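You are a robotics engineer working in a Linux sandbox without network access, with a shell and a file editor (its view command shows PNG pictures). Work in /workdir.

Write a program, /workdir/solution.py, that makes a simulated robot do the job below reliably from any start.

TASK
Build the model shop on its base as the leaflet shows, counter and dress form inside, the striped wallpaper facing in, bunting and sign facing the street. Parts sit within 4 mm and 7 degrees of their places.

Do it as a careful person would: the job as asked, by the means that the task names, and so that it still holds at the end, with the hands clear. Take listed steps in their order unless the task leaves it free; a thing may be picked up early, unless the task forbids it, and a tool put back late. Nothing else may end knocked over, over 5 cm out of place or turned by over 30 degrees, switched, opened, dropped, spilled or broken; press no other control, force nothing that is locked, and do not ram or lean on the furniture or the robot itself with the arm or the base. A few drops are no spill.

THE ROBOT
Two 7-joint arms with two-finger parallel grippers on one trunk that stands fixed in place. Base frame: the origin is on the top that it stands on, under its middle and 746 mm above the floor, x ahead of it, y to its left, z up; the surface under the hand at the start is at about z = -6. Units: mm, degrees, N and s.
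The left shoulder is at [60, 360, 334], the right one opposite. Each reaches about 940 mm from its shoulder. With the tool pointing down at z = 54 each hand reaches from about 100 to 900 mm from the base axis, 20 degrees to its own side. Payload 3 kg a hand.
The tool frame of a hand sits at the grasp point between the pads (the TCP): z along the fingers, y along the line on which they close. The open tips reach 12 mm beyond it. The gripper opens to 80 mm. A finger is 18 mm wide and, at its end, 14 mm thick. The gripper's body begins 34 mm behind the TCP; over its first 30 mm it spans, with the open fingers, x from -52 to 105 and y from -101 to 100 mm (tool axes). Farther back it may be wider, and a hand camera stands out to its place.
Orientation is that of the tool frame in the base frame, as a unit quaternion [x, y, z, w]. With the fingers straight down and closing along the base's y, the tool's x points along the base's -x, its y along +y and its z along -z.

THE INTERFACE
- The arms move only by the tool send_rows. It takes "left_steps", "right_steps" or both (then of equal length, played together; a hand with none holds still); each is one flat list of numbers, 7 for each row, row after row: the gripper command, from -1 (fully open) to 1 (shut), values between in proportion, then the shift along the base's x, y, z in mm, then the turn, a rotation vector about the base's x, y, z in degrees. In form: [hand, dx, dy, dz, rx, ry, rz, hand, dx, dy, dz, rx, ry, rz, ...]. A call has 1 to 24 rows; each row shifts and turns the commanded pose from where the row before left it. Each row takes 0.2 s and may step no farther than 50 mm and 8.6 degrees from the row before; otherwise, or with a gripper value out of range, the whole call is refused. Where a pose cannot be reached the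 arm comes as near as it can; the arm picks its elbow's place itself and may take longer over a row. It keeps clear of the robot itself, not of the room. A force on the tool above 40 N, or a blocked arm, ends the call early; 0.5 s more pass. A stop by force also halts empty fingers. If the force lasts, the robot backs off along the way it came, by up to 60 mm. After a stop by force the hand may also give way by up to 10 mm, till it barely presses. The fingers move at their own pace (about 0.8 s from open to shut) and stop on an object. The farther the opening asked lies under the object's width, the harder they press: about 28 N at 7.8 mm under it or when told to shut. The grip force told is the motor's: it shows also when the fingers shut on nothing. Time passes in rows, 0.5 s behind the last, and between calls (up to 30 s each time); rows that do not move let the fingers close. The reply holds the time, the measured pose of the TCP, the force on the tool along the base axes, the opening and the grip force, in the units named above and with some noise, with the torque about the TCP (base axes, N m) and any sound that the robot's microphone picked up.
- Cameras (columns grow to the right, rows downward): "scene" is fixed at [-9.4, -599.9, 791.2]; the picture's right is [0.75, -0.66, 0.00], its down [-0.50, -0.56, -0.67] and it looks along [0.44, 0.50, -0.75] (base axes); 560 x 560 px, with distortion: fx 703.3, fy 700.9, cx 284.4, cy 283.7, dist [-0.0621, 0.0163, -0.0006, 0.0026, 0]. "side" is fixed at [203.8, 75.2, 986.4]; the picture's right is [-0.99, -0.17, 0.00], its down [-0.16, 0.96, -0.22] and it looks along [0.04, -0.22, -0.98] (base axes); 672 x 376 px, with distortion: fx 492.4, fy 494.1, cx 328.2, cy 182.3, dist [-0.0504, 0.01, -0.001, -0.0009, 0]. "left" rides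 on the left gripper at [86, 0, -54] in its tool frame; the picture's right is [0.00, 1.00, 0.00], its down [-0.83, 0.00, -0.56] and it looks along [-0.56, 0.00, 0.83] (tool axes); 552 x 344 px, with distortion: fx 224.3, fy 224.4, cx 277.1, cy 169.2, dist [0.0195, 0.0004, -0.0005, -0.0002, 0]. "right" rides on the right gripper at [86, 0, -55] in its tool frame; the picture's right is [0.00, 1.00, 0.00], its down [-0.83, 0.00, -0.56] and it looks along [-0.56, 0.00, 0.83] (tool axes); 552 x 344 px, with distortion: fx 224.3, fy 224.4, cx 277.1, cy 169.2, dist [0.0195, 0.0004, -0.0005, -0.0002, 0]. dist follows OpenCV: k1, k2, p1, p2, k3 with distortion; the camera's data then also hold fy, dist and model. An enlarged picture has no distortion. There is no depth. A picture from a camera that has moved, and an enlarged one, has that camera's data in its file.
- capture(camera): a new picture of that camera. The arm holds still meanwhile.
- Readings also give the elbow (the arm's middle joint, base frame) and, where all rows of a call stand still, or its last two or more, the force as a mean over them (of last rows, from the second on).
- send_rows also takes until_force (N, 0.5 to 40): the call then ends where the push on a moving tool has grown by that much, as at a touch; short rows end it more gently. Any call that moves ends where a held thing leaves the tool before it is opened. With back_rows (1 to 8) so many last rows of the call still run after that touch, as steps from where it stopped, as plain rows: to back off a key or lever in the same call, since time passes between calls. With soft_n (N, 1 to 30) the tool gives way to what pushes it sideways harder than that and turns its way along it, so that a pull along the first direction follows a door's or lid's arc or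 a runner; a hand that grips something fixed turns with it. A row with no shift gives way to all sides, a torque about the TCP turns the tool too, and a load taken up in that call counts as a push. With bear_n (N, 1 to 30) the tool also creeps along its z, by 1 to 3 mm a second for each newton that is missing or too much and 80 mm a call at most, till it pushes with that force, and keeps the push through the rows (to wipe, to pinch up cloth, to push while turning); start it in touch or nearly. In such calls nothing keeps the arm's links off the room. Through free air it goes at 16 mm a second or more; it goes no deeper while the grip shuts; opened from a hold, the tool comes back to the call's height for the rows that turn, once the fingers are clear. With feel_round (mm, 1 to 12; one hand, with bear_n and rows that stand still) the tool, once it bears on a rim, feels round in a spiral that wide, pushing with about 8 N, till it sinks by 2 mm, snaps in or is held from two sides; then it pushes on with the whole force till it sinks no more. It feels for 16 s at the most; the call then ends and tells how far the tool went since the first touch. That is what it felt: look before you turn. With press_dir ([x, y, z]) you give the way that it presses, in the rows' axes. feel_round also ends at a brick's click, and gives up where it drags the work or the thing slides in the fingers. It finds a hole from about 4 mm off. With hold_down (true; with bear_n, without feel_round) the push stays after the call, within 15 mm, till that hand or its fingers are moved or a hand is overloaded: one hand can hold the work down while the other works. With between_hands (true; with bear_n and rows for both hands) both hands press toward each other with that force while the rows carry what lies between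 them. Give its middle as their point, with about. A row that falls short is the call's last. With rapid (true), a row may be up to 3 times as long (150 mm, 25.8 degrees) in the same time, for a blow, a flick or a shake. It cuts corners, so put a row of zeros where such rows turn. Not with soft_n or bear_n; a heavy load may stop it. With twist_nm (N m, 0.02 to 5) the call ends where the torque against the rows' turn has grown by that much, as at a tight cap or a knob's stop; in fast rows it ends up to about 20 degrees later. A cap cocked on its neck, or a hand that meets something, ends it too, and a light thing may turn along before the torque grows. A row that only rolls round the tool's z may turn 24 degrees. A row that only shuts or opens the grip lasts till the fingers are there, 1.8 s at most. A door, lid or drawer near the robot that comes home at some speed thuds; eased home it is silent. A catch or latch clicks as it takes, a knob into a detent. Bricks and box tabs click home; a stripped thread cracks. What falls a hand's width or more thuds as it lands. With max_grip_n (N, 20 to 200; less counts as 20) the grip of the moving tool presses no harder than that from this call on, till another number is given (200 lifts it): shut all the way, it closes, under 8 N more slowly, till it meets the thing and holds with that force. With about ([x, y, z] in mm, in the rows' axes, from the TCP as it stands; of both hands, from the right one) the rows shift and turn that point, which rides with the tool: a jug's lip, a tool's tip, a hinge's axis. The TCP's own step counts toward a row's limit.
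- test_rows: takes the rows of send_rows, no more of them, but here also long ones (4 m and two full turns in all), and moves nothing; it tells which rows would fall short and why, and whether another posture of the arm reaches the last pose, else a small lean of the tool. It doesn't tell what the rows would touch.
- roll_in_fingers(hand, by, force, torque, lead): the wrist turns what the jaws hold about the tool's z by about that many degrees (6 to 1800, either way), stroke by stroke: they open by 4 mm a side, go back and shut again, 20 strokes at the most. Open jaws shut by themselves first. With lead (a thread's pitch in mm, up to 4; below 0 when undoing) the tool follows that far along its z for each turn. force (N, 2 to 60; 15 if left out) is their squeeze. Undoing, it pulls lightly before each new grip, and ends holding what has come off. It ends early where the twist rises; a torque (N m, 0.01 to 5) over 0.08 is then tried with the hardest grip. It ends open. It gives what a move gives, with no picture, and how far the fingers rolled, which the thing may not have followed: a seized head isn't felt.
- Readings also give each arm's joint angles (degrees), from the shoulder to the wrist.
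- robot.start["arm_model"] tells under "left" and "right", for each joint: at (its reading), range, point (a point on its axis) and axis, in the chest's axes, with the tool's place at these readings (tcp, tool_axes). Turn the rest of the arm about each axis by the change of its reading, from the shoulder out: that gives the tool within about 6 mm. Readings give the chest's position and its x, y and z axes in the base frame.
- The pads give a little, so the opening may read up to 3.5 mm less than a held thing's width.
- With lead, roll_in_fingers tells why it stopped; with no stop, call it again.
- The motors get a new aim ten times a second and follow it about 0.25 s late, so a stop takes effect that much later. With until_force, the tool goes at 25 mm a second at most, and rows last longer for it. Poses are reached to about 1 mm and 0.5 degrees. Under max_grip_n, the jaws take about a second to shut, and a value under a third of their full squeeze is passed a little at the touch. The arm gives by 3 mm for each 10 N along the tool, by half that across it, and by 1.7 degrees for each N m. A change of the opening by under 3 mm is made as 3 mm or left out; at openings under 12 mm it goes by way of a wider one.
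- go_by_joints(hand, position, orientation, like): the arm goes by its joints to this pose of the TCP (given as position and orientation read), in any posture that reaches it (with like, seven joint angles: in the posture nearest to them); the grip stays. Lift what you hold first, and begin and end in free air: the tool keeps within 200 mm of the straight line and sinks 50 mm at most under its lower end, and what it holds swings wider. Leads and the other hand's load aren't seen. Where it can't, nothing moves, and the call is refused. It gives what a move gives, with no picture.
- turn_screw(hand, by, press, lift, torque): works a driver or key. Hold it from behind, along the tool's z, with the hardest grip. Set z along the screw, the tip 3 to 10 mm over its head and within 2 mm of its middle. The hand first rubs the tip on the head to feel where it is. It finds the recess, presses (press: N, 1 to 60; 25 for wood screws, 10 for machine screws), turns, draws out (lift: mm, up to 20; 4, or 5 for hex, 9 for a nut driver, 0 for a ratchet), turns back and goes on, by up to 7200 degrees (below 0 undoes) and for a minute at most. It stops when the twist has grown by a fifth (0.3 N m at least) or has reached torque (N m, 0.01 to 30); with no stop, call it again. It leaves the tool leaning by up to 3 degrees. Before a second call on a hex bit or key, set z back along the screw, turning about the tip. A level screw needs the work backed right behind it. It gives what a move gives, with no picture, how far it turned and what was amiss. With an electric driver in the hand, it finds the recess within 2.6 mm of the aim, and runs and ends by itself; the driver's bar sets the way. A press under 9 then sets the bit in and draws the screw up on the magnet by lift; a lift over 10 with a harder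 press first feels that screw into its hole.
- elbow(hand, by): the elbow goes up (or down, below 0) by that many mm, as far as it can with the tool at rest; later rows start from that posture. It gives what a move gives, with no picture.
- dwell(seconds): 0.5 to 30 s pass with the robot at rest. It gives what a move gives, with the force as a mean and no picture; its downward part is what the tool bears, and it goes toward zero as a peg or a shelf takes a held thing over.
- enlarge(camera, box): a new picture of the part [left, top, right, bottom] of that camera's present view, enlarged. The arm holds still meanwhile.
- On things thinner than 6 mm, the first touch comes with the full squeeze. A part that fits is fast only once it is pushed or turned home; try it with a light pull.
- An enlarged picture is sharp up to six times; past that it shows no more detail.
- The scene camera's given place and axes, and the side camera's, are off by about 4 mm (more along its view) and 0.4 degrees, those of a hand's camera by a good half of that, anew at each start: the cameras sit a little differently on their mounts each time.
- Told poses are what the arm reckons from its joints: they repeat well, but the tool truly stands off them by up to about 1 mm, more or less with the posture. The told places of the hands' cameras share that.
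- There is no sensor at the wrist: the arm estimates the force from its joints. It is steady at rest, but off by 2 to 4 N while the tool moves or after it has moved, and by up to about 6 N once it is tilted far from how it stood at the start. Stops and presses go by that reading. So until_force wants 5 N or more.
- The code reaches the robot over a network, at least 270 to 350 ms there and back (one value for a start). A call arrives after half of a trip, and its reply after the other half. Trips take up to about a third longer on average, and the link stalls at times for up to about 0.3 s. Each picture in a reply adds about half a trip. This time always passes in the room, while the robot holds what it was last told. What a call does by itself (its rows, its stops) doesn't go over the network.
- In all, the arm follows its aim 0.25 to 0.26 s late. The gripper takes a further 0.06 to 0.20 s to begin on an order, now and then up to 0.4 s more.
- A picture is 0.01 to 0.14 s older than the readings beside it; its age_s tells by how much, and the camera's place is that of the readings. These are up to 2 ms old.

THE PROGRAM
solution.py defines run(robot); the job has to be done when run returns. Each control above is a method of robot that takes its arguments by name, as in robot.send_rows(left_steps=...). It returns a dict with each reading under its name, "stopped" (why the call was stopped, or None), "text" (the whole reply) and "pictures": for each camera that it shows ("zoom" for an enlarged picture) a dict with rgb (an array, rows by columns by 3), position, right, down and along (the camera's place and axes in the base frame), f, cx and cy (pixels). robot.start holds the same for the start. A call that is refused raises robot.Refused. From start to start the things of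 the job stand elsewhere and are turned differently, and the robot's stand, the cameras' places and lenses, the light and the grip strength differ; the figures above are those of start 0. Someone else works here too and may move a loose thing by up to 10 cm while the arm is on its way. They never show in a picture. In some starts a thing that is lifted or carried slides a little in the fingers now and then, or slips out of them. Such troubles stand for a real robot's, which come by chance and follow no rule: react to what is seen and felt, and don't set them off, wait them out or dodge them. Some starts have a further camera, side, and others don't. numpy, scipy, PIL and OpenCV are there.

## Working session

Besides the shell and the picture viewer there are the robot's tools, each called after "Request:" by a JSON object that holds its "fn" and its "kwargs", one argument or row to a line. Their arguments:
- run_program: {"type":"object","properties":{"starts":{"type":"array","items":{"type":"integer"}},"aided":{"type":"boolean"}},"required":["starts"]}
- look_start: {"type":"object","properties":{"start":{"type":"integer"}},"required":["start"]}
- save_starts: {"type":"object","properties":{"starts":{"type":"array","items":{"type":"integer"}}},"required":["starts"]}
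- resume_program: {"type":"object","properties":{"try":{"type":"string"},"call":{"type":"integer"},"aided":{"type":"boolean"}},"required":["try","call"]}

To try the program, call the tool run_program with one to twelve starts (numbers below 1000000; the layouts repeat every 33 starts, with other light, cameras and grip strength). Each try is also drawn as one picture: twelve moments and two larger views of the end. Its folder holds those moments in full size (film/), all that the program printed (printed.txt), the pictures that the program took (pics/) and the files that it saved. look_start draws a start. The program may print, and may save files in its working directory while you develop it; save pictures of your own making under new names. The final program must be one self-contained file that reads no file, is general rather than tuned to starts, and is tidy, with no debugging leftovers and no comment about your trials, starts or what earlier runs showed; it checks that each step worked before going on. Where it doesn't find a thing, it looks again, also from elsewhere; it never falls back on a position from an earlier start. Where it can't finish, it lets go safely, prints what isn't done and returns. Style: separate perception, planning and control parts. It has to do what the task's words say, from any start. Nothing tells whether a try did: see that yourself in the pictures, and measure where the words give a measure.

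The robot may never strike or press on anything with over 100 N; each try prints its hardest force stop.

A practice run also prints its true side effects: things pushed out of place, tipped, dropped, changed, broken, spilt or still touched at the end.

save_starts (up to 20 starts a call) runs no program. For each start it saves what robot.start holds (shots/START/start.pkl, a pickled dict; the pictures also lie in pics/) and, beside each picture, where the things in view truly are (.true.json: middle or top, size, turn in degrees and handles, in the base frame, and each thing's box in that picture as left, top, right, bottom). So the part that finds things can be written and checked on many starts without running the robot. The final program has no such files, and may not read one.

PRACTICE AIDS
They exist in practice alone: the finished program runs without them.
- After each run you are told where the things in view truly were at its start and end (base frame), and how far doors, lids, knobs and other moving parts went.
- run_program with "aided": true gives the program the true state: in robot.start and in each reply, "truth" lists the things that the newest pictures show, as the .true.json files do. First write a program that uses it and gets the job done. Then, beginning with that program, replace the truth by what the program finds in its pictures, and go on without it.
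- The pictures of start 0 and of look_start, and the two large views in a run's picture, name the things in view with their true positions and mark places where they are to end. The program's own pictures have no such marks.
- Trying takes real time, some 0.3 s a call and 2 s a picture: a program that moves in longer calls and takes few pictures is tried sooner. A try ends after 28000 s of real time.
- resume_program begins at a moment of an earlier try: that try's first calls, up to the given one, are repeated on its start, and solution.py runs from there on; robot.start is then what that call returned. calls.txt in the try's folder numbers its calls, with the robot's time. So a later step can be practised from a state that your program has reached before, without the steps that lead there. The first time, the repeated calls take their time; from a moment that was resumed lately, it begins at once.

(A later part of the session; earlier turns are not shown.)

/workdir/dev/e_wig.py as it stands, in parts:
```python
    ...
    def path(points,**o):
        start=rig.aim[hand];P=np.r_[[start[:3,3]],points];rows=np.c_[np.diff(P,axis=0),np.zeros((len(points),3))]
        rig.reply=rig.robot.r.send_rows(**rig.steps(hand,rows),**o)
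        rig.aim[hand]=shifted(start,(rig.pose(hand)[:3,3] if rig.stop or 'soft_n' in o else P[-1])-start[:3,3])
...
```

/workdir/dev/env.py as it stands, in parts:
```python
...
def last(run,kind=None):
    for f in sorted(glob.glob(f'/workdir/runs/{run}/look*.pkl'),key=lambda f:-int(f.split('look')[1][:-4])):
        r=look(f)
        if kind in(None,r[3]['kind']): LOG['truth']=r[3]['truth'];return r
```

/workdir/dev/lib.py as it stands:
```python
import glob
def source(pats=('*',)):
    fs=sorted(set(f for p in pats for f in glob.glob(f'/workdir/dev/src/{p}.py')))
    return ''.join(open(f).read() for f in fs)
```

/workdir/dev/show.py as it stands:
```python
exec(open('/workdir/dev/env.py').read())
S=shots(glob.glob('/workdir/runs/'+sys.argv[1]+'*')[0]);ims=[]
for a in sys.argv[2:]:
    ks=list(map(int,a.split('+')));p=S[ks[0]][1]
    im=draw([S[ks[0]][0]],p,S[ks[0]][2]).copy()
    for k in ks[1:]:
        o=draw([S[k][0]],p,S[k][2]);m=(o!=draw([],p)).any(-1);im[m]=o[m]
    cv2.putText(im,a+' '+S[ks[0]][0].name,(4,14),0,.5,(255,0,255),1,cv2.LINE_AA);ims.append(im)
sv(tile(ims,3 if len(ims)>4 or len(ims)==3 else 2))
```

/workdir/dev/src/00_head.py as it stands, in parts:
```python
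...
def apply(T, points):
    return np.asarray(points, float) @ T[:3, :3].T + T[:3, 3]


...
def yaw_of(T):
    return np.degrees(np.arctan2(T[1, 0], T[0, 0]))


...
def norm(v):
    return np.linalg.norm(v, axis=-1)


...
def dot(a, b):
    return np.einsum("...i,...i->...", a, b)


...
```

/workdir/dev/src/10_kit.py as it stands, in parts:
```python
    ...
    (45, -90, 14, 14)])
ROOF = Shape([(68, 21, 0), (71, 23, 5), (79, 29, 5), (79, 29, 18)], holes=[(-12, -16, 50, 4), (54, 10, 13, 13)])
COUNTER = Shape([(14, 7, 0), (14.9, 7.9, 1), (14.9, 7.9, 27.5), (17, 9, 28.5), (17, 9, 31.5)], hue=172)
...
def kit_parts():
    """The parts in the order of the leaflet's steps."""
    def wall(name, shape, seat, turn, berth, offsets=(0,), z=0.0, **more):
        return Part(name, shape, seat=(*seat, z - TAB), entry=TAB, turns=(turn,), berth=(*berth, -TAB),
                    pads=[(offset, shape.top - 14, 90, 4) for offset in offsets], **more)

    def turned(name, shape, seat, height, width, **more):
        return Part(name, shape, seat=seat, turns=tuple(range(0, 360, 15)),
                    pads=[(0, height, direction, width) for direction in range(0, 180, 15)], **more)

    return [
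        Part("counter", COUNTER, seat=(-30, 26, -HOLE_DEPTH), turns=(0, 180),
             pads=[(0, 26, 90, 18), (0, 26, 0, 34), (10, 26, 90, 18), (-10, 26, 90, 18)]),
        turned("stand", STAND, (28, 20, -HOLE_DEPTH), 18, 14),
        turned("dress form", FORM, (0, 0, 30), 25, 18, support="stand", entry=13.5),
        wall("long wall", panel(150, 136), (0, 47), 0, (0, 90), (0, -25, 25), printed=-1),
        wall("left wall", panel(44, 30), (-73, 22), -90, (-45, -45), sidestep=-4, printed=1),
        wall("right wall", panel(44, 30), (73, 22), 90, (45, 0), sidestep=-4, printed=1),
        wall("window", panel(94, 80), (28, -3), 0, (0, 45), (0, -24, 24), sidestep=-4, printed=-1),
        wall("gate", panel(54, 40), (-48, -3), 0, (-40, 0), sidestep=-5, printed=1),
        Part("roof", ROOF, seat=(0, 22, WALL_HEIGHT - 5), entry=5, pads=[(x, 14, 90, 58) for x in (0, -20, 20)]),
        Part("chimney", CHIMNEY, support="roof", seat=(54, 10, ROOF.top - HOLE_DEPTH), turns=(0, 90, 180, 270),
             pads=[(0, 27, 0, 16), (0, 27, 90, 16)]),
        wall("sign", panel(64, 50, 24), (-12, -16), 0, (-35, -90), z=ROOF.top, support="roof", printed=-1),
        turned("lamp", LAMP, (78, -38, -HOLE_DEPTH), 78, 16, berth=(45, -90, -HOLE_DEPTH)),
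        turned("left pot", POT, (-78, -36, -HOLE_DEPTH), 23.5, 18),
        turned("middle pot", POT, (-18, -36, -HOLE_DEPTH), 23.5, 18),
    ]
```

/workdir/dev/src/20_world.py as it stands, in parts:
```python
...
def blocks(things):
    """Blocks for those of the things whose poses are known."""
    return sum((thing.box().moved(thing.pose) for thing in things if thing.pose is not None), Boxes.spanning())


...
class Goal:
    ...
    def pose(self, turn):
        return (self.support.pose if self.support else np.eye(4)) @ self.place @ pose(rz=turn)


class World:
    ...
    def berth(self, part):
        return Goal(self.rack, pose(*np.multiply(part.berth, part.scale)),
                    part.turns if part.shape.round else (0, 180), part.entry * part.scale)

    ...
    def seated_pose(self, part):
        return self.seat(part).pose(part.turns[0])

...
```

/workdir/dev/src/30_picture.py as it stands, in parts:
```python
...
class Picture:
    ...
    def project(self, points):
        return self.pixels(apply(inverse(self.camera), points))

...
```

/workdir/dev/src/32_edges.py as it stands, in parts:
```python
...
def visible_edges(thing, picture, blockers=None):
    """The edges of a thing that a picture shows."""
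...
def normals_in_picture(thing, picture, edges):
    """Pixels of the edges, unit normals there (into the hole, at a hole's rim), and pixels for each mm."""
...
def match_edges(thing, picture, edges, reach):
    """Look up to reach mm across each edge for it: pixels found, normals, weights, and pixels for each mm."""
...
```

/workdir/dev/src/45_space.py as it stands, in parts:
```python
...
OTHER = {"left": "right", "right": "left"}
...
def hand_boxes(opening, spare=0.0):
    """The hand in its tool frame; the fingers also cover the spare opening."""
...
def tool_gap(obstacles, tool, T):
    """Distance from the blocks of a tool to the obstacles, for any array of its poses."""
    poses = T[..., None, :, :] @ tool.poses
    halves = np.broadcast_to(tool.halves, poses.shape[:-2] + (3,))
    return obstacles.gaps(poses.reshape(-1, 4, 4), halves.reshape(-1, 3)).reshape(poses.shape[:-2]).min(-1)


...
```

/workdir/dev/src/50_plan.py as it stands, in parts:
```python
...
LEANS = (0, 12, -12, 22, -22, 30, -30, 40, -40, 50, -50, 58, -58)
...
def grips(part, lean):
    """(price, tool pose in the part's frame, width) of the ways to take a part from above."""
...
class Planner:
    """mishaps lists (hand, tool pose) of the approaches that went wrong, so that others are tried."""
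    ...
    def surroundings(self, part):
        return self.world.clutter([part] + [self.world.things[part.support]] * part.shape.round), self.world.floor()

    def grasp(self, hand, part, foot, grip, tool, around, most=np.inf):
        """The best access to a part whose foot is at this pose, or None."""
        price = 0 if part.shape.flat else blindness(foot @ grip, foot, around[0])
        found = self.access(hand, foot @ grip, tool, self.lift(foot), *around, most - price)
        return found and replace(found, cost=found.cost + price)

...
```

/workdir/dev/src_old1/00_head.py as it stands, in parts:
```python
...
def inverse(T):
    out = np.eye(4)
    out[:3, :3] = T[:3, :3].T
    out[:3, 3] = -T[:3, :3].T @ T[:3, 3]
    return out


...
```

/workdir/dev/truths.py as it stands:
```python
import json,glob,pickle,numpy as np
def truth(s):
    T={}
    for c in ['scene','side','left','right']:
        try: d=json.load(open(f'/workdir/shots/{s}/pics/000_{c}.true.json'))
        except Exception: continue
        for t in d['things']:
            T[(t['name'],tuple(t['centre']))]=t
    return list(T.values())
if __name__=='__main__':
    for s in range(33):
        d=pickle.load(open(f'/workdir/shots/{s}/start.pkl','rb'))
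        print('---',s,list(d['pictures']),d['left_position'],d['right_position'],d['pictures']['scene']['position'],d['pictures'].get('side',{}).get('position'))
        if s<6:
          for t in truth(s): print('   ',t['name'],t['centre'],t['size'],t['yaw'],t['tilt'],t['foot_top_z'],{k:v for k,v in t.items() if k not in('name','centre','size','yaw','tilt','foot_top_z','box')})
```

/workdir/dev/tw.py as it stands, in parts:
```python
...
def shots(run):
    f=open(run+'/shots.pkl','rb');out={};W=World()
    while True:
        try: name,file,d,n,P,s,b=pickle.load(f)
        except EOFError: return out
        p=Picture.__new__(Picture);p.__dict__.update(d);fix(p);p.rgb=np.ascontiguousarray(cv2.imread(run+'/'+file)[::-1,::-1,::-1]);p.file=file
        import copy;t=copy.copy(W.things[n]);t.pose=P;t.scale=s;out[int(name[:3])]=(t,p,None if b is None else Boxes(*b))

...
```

View /workdir/tmp/m.png

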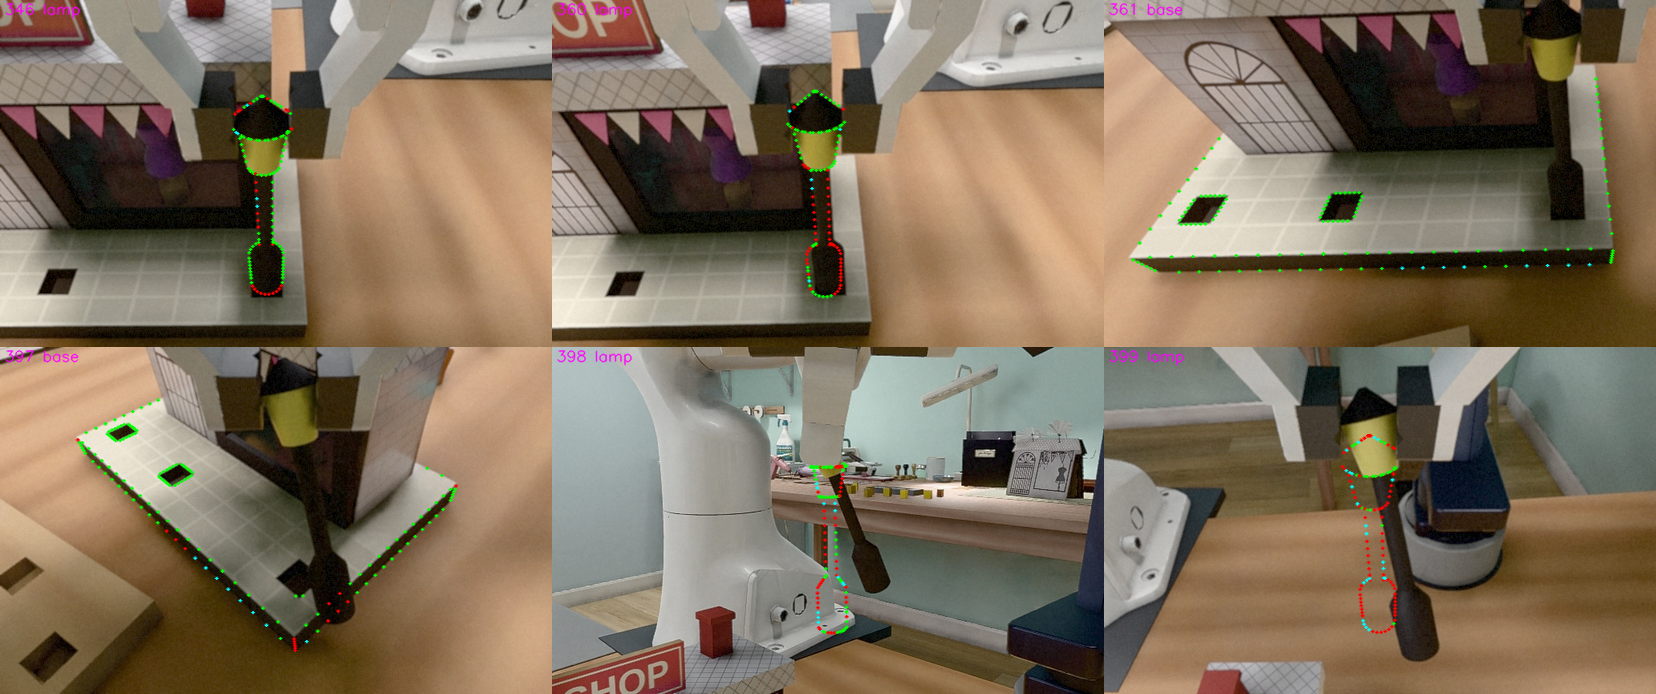

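```bash
cd /workdir && awk '$1>=1100 && $1<=1130 || $1>=1525' runs/031_start11/log.txt | grep -v "EXP\|END" | cut -c1-200 | head -32; echo; awk '$1>=1215 && $1<=1282' runs/031_start18/log.txt | cut -c1-150; echo;  awk '$1>=4255' runs/031_start0/log.txt | grep -v "fit \|confirm" | cut -c1-150; grep -h REFUSED runs/031_start18/log.txt | cut -c1-400 | head -3
```

```text
  1102   fit 204_chimney 0.85/113 [ 0.33 -0.48  0.19 -0.    0.01  0.18] true-est [-0.  -0.  -0.4] tilt 0
  1105 shut 15.4 16.497 [1.4 1.6 0.7]
  1105 lift
  1112   fit 205_chimney 0.82/49 [-0.01 -0.52 -1.43 -0.13  6.9  -0.02] true-est [ 0.   0.5 -3. ] tilt 2 !!! tool [-0.5 -0.1  3. ]
  1112   fit 206_roof 0.77/144 [ 0.17 -0.37  0.32  0.01  0.02 -0.07] true-est [-0.2 -0.4 -0.5] tilt 0
  1112 TROUBLE the chimney has slid in the fingers
  1116 ==== chimney right 0.579 lean 6.947 to roof
  1119 SAG 11.435 29.345
  1119   fit 207_chimney 0.80/49 [ 0.1   0.16  0.16 -0.28 -6.43  0.1 ] true-est [-0.1 -0.6  0.1] tilt 7
  1119   fit 208_roof 0.85/211 [-0.11  0.09  0.14  0.03 -0.02  0.05] true-est [-0.1 -0.5 -0.3] tilt 0
  1119 TROUBLE the chimney has slid in the fingers
  1122 ==== chimney right 1.015 lean 0.52 to roof
  1127   fit 209_chimney 0.79/49 [-0.25 -0.01  0.05 -0.16 -0.54  0.09] true-est [-0.8 -0.6  0.2] tilt 1
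  1127   fit 210_roof 0.73/191 [ 0.39  0.07  0.19  0.03 -0.01 -0.01] true-est [-0.5 -0.6 -0.4] tilt 0
  1545   REPLY send_rows ['stops so far: 1, the hardest at 49 N', 'stopped in row 24 (right hand): the force on the tool passed its limit at 49 N (the readings are from after the stop) (hand on the ot
  1545 ==== chimney right 1.544 lean 13.563 to None
  1552 REFUSED go_by_joints {'hand': 'right', 'position': [156.5, -194.9, 104.5], 'like': [-30.0, 22.8, 80.2, 159.2, -19.8, 70.5, -67.9], 'orientation': [0.9, -0.3, -0.1, 0.4]} it found no way there; 
  1561   REPLY go_by_joints ['heard: thud', 'stops so far: 1, the hardest at 49 N', 'stopped (right hand): the held thing left the tool; the commanded pose is now the measured one']
  1561 GO off 19.8 stopped (right hand): the held thing left the tool; the commanded pose is now the measured one [ -53.   49.  107.  159.  -51.   69. -150.] [-48.1, 44.6, 104.5, 160.1, -48.1, 71.0, -
  1562 TROUBLE the chimney is not where it was
  1580   saved 6 wide
  1611   saved 7 close
  1611 examined chimney 1.044 86.898 [ 0.5 -0.1 -0.1] tilt 87

  1215   REPLY send_rows ['stopped in row 15 (left hand): the f']
  1215 pushed 0 6.0 -0.097 [ 0.77 -0.03]
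  1221   fit 206_rack 0.93/178 [-0.04 -0.35 -0.38  0.04  0.05 -0.02] true-est [0.6 0.3 0.6] tilt 0
  1221   fit 207_window 0.83/54 [-0.08 -0.16 -0.09  0.63 -0.89  0.01] true-est [0.1 1.  0.5] tilt 1
  1221 confirm window 0.833
  1221 ==== rescue window right 5.939 3.694 [41.  0. 40.]
  1245   fit 208_rack 0.95/135 [-0.49  0.74 -0.01  0.   -0.03 -0.08] true-est [ 1.1 -0.5  0.3] tilt 0
  1248   fit 209_rack 0.86/322 [ 0.25  0.28 -0.06 -0.05  0.01 -0.  ] true-est [ 0.8 -0.7  0.3] tilt 0
  1251   fit 210_rack 0.89/272 [ 0.17  0.52  0.17 -0.06  0.08 -0.  ] true-est [ 0.7 -1.3  0.1] tilt 0
  1255 shut 3.7 3.694 [ 0.3 -3.1  1.9]
  1255 lift
  1259 ==== window right 0.51 lean 29.816 to rack
  1260   fit 211_window 0.86/63 [-0.   -0.69 -0.    0.18  0.   -0.04] true-est [ 0.5  0.9 -0.1] tilt 0
  1260   fit 212_rack 0.99/170 [-0.12 -0.86  0.21  0.   -0.02  0.1 ] true-est [ 0.8 -0.4  0. ] tilt 0
  1270   fit 213_window 0.63/64 [ 0.   -0.    0.    0.04  0.   -0.01] true-est [-0.2  0.3  0.7] tilt 0
  1270   fit 214_rack 0.87/324 [ 0.31  0.82  0.01 -0.06  0.05 -0.08] true-est [ 0.5 -1.2  0.2] tilt 0
  1276   REPLY send_rows ['stopped in row 15 (right hand): the ']
  1276 pushed 0 6.0 -0.526 [ 0.54 -0.  ]
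  1281   fit 215_rack 0.95/147 [-0.72 -0.46 -0.17  0.02 -0.04  0.04] true-est [ 1.2 -0.8  0.4] tilt 0
  1281   fit 216_window 1.00/47 [ 0.01  0.54  0.03 -0.24 -0.25 -0.07] true-est [0.4 0.3 0.4] tilt 0
  1281 confirm window 1.0
  1281 ==== rescue window right 5.937 3.694 [41.  0. 40.]

  4256   REPLY send_rows ['stopped in row 15 (left hand): the f']
  4256 pushed 1 6.0 0.548 [1.06 0.17]
  4261 ==== roof left 3.301 lean 0.0 to base
  4275 TROUBLE the roof is not where it was
  4303   saved 17 wide
  4342   saved 18 close
  4342 examined roof 1.086 0.054 [ 0.3  0.2 -1. ] tilt 0
  4363   aligned [ 0.05 -0.32  0.22  0.01  0.01  0.05] 0.828
  4363   aligned [-0.21 -0.92  0.49  0.    0.   -0.03] 0.634
  4363   aligned [ 0.21 -0.4   0.21  0.   -0.   -0.04] 0.612
  4378 END counter [ 0.6 -0.4 -0.7] 0 1.0
  4378 END stand [ 0.7  0.1 -0.1] 0 0.0
  4378 END dress form [-0.3 -0.9 -0.6] 0 0.0
  4378 END long wall [ 0.1  1.7 -0.4] 4 0.0
  4378 END left wall [ 0.7  0.1 -0.4] 0 0.0
  4378 END right wall [ 0.5 -1.2 -0.4] 0 0.0
  4378 END window [ 0.1 -0.3 -0.4] 0 0.0
  4378 END gate [ 0.5 -0.7 -0.4] 0 0.0
  4378 END roof [ 0.6 -1.5 -0.7] 0 0.0
  4378 END chimney [ 1.6 -2.2 -0.1] 0 0.0
  4378 END sign [ 0.8 -1.6 -0.7] 0 0.0
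  4378 END lamp [ 0.2  0.1 -0.6] 0 0.0
  4378 END left pot [ 0.2  0.1 -0.9] 0 0.0
  4378 END middle pot [-0.  -0.8 -0.9] 0 0.0
   953 REFUSED go_by_joints {'hand': 'right', 'position': [248.5, -722.3, 380.6], 'like': [-41.0, -28.0, -19.0, 138.0, -9.0, 69.0, -9.0], 'orientation': [0.4, 0.9, 0.0, 0.0]} it found no way there; nothing moved
   954 REFUSED go_by_joints {'hand': 'right', 'position': [248.5, -722.3, 380.6], 'like': [-41.0, -28.0, -19.0, 138.0, -9.0, 69.0, -9.0], 'orientation': [0.4, 0.9, 0.0, 0.0]} it found no way there; nothing moved
   954 REFUSED go_by_joints {'hand': 'right', 'position': [246.8, -717.0, 396.3], 'like': [-30.7, -32.4, -26.7, 137.4, -15.1, 71.6, -3.7], 'orientation': [0.4, 0.9, -0.0, 0.0]} it found no way there; nothing moved
```

```bash
cd /workdir && grep "49 N" runs/031_start11/log.txt | head -1 | cut -c150-520; awk '$1>=1505 && $1<=1546' runs/031_start11/log.txt | cut -c1-150 | tail -7; awk '$2>=1500 && $2<=1550' runs/031_start11/calls.txt | tail -8 | tr '\n' ';'; echo; awk '$1>=1085 && $1<=1215' runs/031_start18/log.txt | grep "====\|TROUBLE\|UNREACH" | cut -c1-400; python3 dev/show.py 031_start11 205+206 207+208 209+210
```

```text
e readings are from after the stop) (hand on the other arm); the commanded pose is now the measured one']
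  1536 END chimney [ 460.6 -220.5  260.7] 0 35.0
  1536 END sign [-253.9  -30.3  -85.8] 0 8.0
  1536 END lamp [-265.6    2.8   -0. ] 0 0.0
  1536 END left pot [ 61.  -55.9  -6.3] 0 0.0
  1536 END middle pot [ -0.9 -55.9  -6.3] 0 0.0
  1545   REPLY send_rows ['stops so far: 1, the hardest at 49 N', 'stopped in row 24 (right hand): the force on the tool passed its limit at 49 N (the
  1545 ==== chimney right 1.544 lean 13.563 to None
953 1530.4 s go_by_joints;954 1530.7 s enlarge;955 1536.5 s go_by_joints;956 1536.9 s enlarge;957 1538.7 s send_rows;958 1544.9 s send_rows;959 1547.7 s go_by_joints;960 1549.5 s go_by_joints;
  1135 ==== right wall left 0.809 lean 0.0 to base
  1180 ==== window left 0.447 lean 0.0 to rack
```

View /workdir/tmp/m.png

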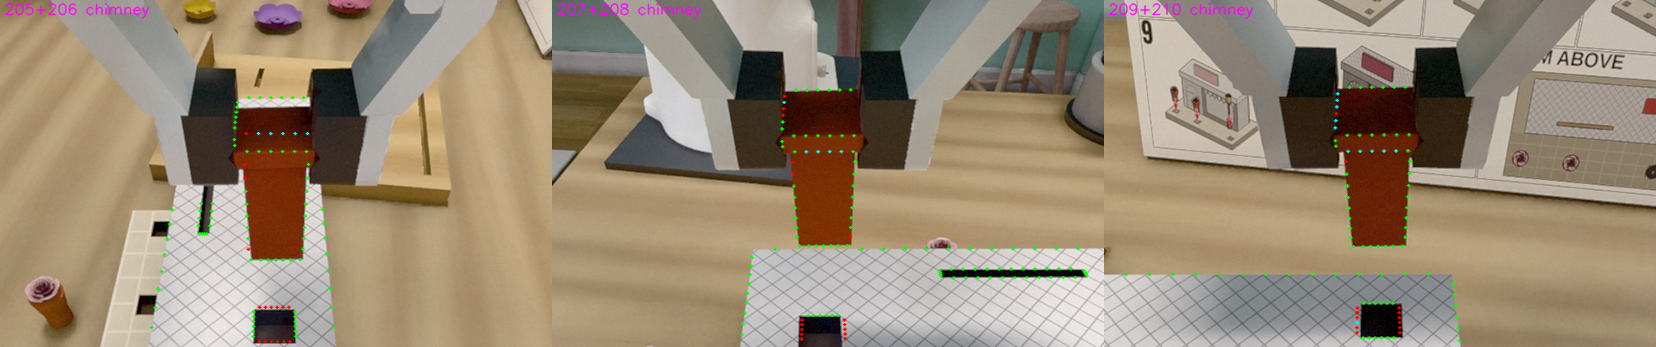

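```bash
cd /workdir && cat > tmp/t.py <<'EOF'
exec(open('/workdir/dev/env.py').read())
note=lambda *a:None
for run in sorted(glob.glob('runs/03[01]_*')+glob.glob('runs/028_*')):
    if not os.path.exists(run+'/shots.pkl'): continue
    S=[(k,)+v for k,v in shots(run).items() if v[0].name=='roof' and v[0].pose[2,3]>50 and norm(v[0].pose[:3,3]-v[1].tool[:3,3])>30][:14]
    if not S: continue
    R={}
    for k,t,p,b in S:
        e=visible_edges(t,p,b)
        if not len(e): continue
        u,n,d=normals_in_picture(t,p,e);f,_,w,_=match_edges(t,p,e,1.5)
        for ax in (0,1):
            g=dot(p.project(apply(t.pose,(e.points+np.eye(3)[ax])*t.scale))-u,n)
            for P,al,dk,m,gg,ww,dd in zip(e.points,e.along,e.dark,dot(f-u,n),g,w,d):
                if ww>.5 and abs(al[1-ax])>.9 and P[2]==18 and abs(gg)>.6*dd: R.setdefault(('xy'[ax],round(P[ax],1)),[]).append(m/gg)
    print(run[5:],round(t.scale,3),' '.join(f'{a}{x:.0f}:{np.median(v):+.1f}' for (a,x),v in sorted(R.items()) if len(v)>5))
EOF
python3 tmp/t.py; grep -h "END chimney\|END roof" runs/02[78]*/log.txt runs/030*/log.txt | cut -c12-50 | paste - -
```

```text
028_start2 1.011 x-79:-0.0 x-37:-0.1 x13:+0.0 x47:+0.9 x61:+0.9 x79:-0.1 y-29:-0.0 y-18:-0.0 y-14:+0.0 y3:-0.1 y17:-0.0 y29:-0.0
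028_start3 1.018 x-79:-0.0 x-37:+0.0 x13:+0.0 x47:+1.0 x61:+1.0 x79:+0.0 y-29:-0.0 y-18:+0.0 y-14:+0.0 y3:-0.0 y17:+0.0 y29:-0.0
028_start4 1.084 x-79:-0.0 x-37:-0.0 x13:-0.1 x47:+0.4 x61:+0.6 x79:-0.1 y-29:-0.0 y-18:+0.0 y-14:+0.0 y3:+0.0 y17:-0.1 y29:-0.0
028_start6 0.99 x-79:+0.0 x-37:-0.0 x13:-0.0 x47:+1.0 x61:+1.0 x79:+0.0 y-29:-0.0 y-18:-0.0 y-14:+0.0 y3:-0.0 y17:-0.0 y29:+0.0
030_start14 0.977 x-79:-0.0 x-37:-0.0 x13:-0.6 x47:+0.3 x61:+0.7 x79:+0.0 y-29:-0.0 y-18:+0.0 y-14:+0.0 y3:+0.0 y17:+0.0 y29:+0.0
030_start18 0.925 x-79:-0.0 x-37:+0.1 x13:+0.0 x47:+0.9 x61:+1.0 x79:+0.0 y-29:-0.0 y-18:+0.0 y-14:+0.0 y3:+0.0 y17:+0.0 y29:+0.0
030_start8 0.967 x-79:+0.0 x-37:-0.1 x13:-0.0 x47:+1.0 x61:+1.0 x79:+0.0 y-29:-0.0 y-18:-0.0 y-14:+0.0 y3:-0.0 y17:+0.0 y29:+0.0
031_start0 1.071 x-79:-0.0 x-37:-0.0 x13:+0.0 x47:+1.0 x61:+1.0 x79:+0.0 y-29:+0.0 y-18:+0.0 y-14:+0.0 y3:+0.0 y17:+0.0 y29:+0.0
031_start11 1.031 x-79:-0.0 x-37:+0.0 x13:+0.0 x47:+0.9 x61:+0.9 x79:+0.0 y-29:-0.1 y-18:+0.0 y-14:+0.0 y3:+0.0 y17:-0.0 y29:+0.0
031_start15 0.996 x-79:+0.0 x-37:-0.0 x13:+0.0 x47:+0.2 x61:+0.1 x79:+0.0 y-29:-0.0 y-18:+0.0 y-14:+0.0 y3:+0.0 y17:+0.0 y29:+0.0
roof [ 0.3  0.5 -0.8] 0 0.0	chimney [ 0.8  0.9 -0.2] 0 0.0
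roof [123.3 137.2 -74.4] 0 26.0	chimney [  87.8 -262.8  -82.7] 0 32.0
roof [ 65.3 106.6 -79.9] 0 24.0	chimney [ 65.4  82.6 -79.3] 0 23.0
roof [   3.7 -197.7  -74.3] 0 135.0	chimney [-421.6  -94.5  -82.6] 0 39.0
roof [-0.5 -0.2  0.1] 0 0.0	chimney [-0.1  0.9 -0.3] 0 0.0
roof [-0.1  0.4 -0.4] 0 0.0	chimney [ 1.4 -0.2  0. ] 0 0.0
roof [-0.8  0.3  0.2] 0 1.0	chimney [0.6 1.  0.6] 0 1.0
roof [152.  115.9 -75.1] 0 64.0	chimney [ 185.8 -122.1  -83.5] 0 42.0
roof [ 0.1 -0.1 -0.2] 0 0.0	chimney [ 1.6 -0.1 -0.3] 0 0.0
roof [ 0.5  0.5 -0.2] 0 0.0	chimney [ 1.5  0.  -0.1] 0 0.0
roof [-0.5  0.5 -0.9] 0 0.0	chimney [0.3 0.4 0.1] 0 0.0
roof [0.7 1.3 0.6] 0 0.0	chimney [ 1.9 -0.1 -0.1] 0 0.0
```

```bash
cd /workdir && sed -i 's/(54, 10, 13, 13)/(55, 10, 13, 13)/; s/seat=(54, 10,/seat=(55, 10,/' dev/src/10_kit.py && cat > tmp/t.py <<'EOF'
exec(open('/workdir/dev/env.py').read())
note=lambda *a:None
R={}
for run in sorted(glob.glob('runs/030_*')+glob.glob('runs/028_*')):
    if not os.path.exists(run+'/shots.pkl'): continue
    for t,p,b in shots(run).values():
        if t.name not in('base','rack'): continue
        e=visible_edges(t,p,b)
        if not len(e): continue
        u,n,d=normals_in_picture(t,p,e);f,_,w,_=match_edges(t,p,e,1.5)
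        for ax in (0,1):
            g=dot(p.project(apply(t.pose,(e.points+np.eye(3)[ax])*t.scale))-u,n)
            for P,al,dk,m,gg,ww,dd in zip(e.points,e.along,e.dark,dot(f-u,n),g,w,d):
                h=[h[:2] for h in t.shape.holes if abs(P[0]-h[0])<h[2]/2+1 and abs(P[1]-h[1])<h[3]/2+1]
                if ww>.5 and abs(al[1-ax])>.9 and P[2]==0 and abs(gg)>.6*dd: R.setdefault((t.name,str(h)),{}).setdefault(('xy'[ax],round(P[ax],1)),[]).append(m/gg)
for k,r in sorted(R.items()): print(*k,' '.join(f'{a}{x:.0f}:{np.median(v):+.2f}' for (a,x),v in sorted(r.items()) if len(v)>5))
EOF
python3 tmp/t.py; for n in counter stand "dress form" "long wall" "left wall" "right wall" window gate roof sign lamp "left pot" "middle pot"; do echo -n "$n: "; grep -h "END $n \[" runs/02[78]*/log.txt runs/030*/log.txt | sed 's/.*\[//; s/\]//' | awk '($1^2+$2^2)<36{n++;x+=$1;y+=$2;z+=$3;d=sqrt($1^2+$2^2+$3^2);if(d>m)m=d;if($4>t)t=$4}END{printf "%d mean %.1f %.1f %.1f max %.1f tilt %d\n",n,x/n,y/n,z/n,m,t}'; done
```

```text
base [(-18, -36)] x-25:+0.01 x-11:-0.01 y-43:-0.01 y-29:+0.01
base [(-30, 26)] x-45:+0.02 x-15:+0.00 y18:-0.02 y34:-0.01
base [(-48, -3)] x-68:+0.02 x-28:+0.00 y-5:+0.02 y-1:-0.02
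base [(-73, 22)] x-75:+0.01 x-71:+0.00 y7:+0.00 y37:-0.02
base [(-78, -36)] x-85:+0.04 x-71:+0.00 y-43:-0.01 y-29:+0.01
base [(0, 47)] x-68:+0.02 x68:-0.01 y45:+0.01 y49:-0.04
base [(28, -3)] x-12:+0.02 x68:-0.02 y-5:+0.02 y-1:-0.02
base [(28, 20)] x21:-0.00 x35:-0.01 y13:-0.01 y27:-0.01
base [(73, 22)] x71:+0.03 x75:-0.02 y7:-0.01 y37:-0.03
base [(78, -38)] x71:-0.00 x85:-0.04 y-45:+0.03 y-31:-0.01
base [] x-95:-0.01 x95:+0.04 y-58:-0.01 y58:+0.01
rack [(-35, -90)] x-60:-0.46 x-10:+0.18 y-92:-0.24 y-88:+0.38
rack [(-40, 0)] x-60:-0.29 x-20:+0.40 y-2:-0.10 y2:+0.57
rack [(-45, -45)] x-60:-0.29 x-30:+0.33 y-47:-0.15 y-43:+0.56
rack [(0, 45)] x-40:-0.25 x40:+0.37 y43:-0.28 y47:+0.39
rack [(0, 90)] x-68:-0.23 x68:+0.30 y88:-0.32 y92:+0.34
rack [(45, 0)] x30:-0.32 x60:+0.36 y-2:-0.24 y2:+0.39
rack [] x-82:+0.03 x82:-0.03 y-105:+0.04 y105:-0.00
counter: 10 mean 0.1 0.4 -0.2 max 1.2 tilt 0
stand: 8 mean 0.2 0.2 -0.1 max 1.3 tilt 0
dress form: 8 mean 0.2 0.3 -0.5 max 1.9 tilt 0
long wall: 8 mean 0.0 0.4 -0.1 max 1.2 tilt 0
left wall: 8 mean -0.0 0.5 -0.2 max 1.2 tilt 0
right wall: 8 mean 0.1 0.1 -0.2 max 1.4 tilt 0
window: 8 mean 0.0 0.2 -0.2 max 1.3 tilt 0
gate: 8 mean 0.2 0.3 -0.2 max 1.3 tilt 1
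roof: 8 mean -0.0 0.4 -0.2 max 1.6 tilt 0
sign: 8 mean 0.0 0.1 0.1 max 1.2 tilt 0
lamp: 8 mean 0.1 0.0 0.0 max 1.2 tilt 0
left pot: 8 mean 0.1 0.3 -0.5 max 1.1 tilt 0
middle pot: 7 mean 0.3 0.0 -0.4 max 1.3 tilt 0
```

```bash
cd /workdir && cat > tmp/t.py <<'EOF'
exec(open('/workdir/dev/env.py').read())
note=lambda *a:None
W,P,th,d=last('031_start18','wide');p=W.things['window'];p.pose=W.berth(p).pose(0);p.carrier='rack'
print(W.base.pose[:3,3],yaw_of(W.base.pose),W.strays.poses[:,:3,3],W.strays.halves)
Pl=Planner(W);around=Pl.surroundings(p)
for foot,spare in ((p.pose,14),(W.seated_pose(p),8)):
  for hand in OTHER:
    print(hand,[(lean,k,round(a.cost,1)) for lean in LEANS[:7] for k,(pr,g,w) in enumerate(grips(p,lean)) if (a:=Pl.grasp(hand,p,foot,g,hand_boxes(w,spare),around))][:8])
foot=W.seated_pose(p)
for k,(pr,g,w) in enumerate(grips(p,0)):
    print(k,[(q.name,round(float(x),1)) for q in W.parts if q is not p and (x:=tool_gap(blocks([q]),hand_boxes(w,8),foot@g))<4])
for n in('stand','dress form'): print((inverse(W.base.pose)@W.things[n].pose)[:3,3],yaw_of(inverse(W.base.pose)@W.things[n].pose))
EOF
python3 tmp/t.py
```

```text
[ 186.7  -151.14   11.22] 160.32399955195012 [[220.   307.5    7.29]
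 [310.   300.     7.29]
 [382.5  347.5    7.29]
 [380.   425.     7.29]
 [455.   412.5    7.29]] [[20.  22.5  9. ]
 [30.  30.   9. ]
 [27.5 32.5  9. ]
 [25.  20.   9. ]
 [15.  17.5  9. ]]
left [(0, 0, np.float64(0.2)), (0, 1, np.float64(1.7)), (0, 2, np.float64(0.2)), (0, 3, np.float64(2.9)), (0, 4, np.float64(0.2)), (0, 5, np.float64(5.0)), (12, 0, np.float64(0.3)), (12, 1, np.float64(4.8))]
right [(0, 0, np.float64(1.1)), (0, 1, np.float64(0.3)), (0, 2, np.float64(1.1)), (0, 3, np.float64(0.3)), (0, 4, np.float64(1.2)), (0, 5, np.float64(0.2)), (12, 0, np.float64(1.1)), (12, 1, np.float64(0.3))]
left []
right []
0 [('dress form', -6.5)]
1 [('dress form', -6.5)]
2 [('dress form', 0.6)]
3 [('dress form', 0.6)]
4 [('dress form', 0.6)]
5 [('dress form', 0.6)]
[25.86 18.47 -8.31] -29.999999999999964
[25.86 18.47 19.39] 134.99999999999997
```

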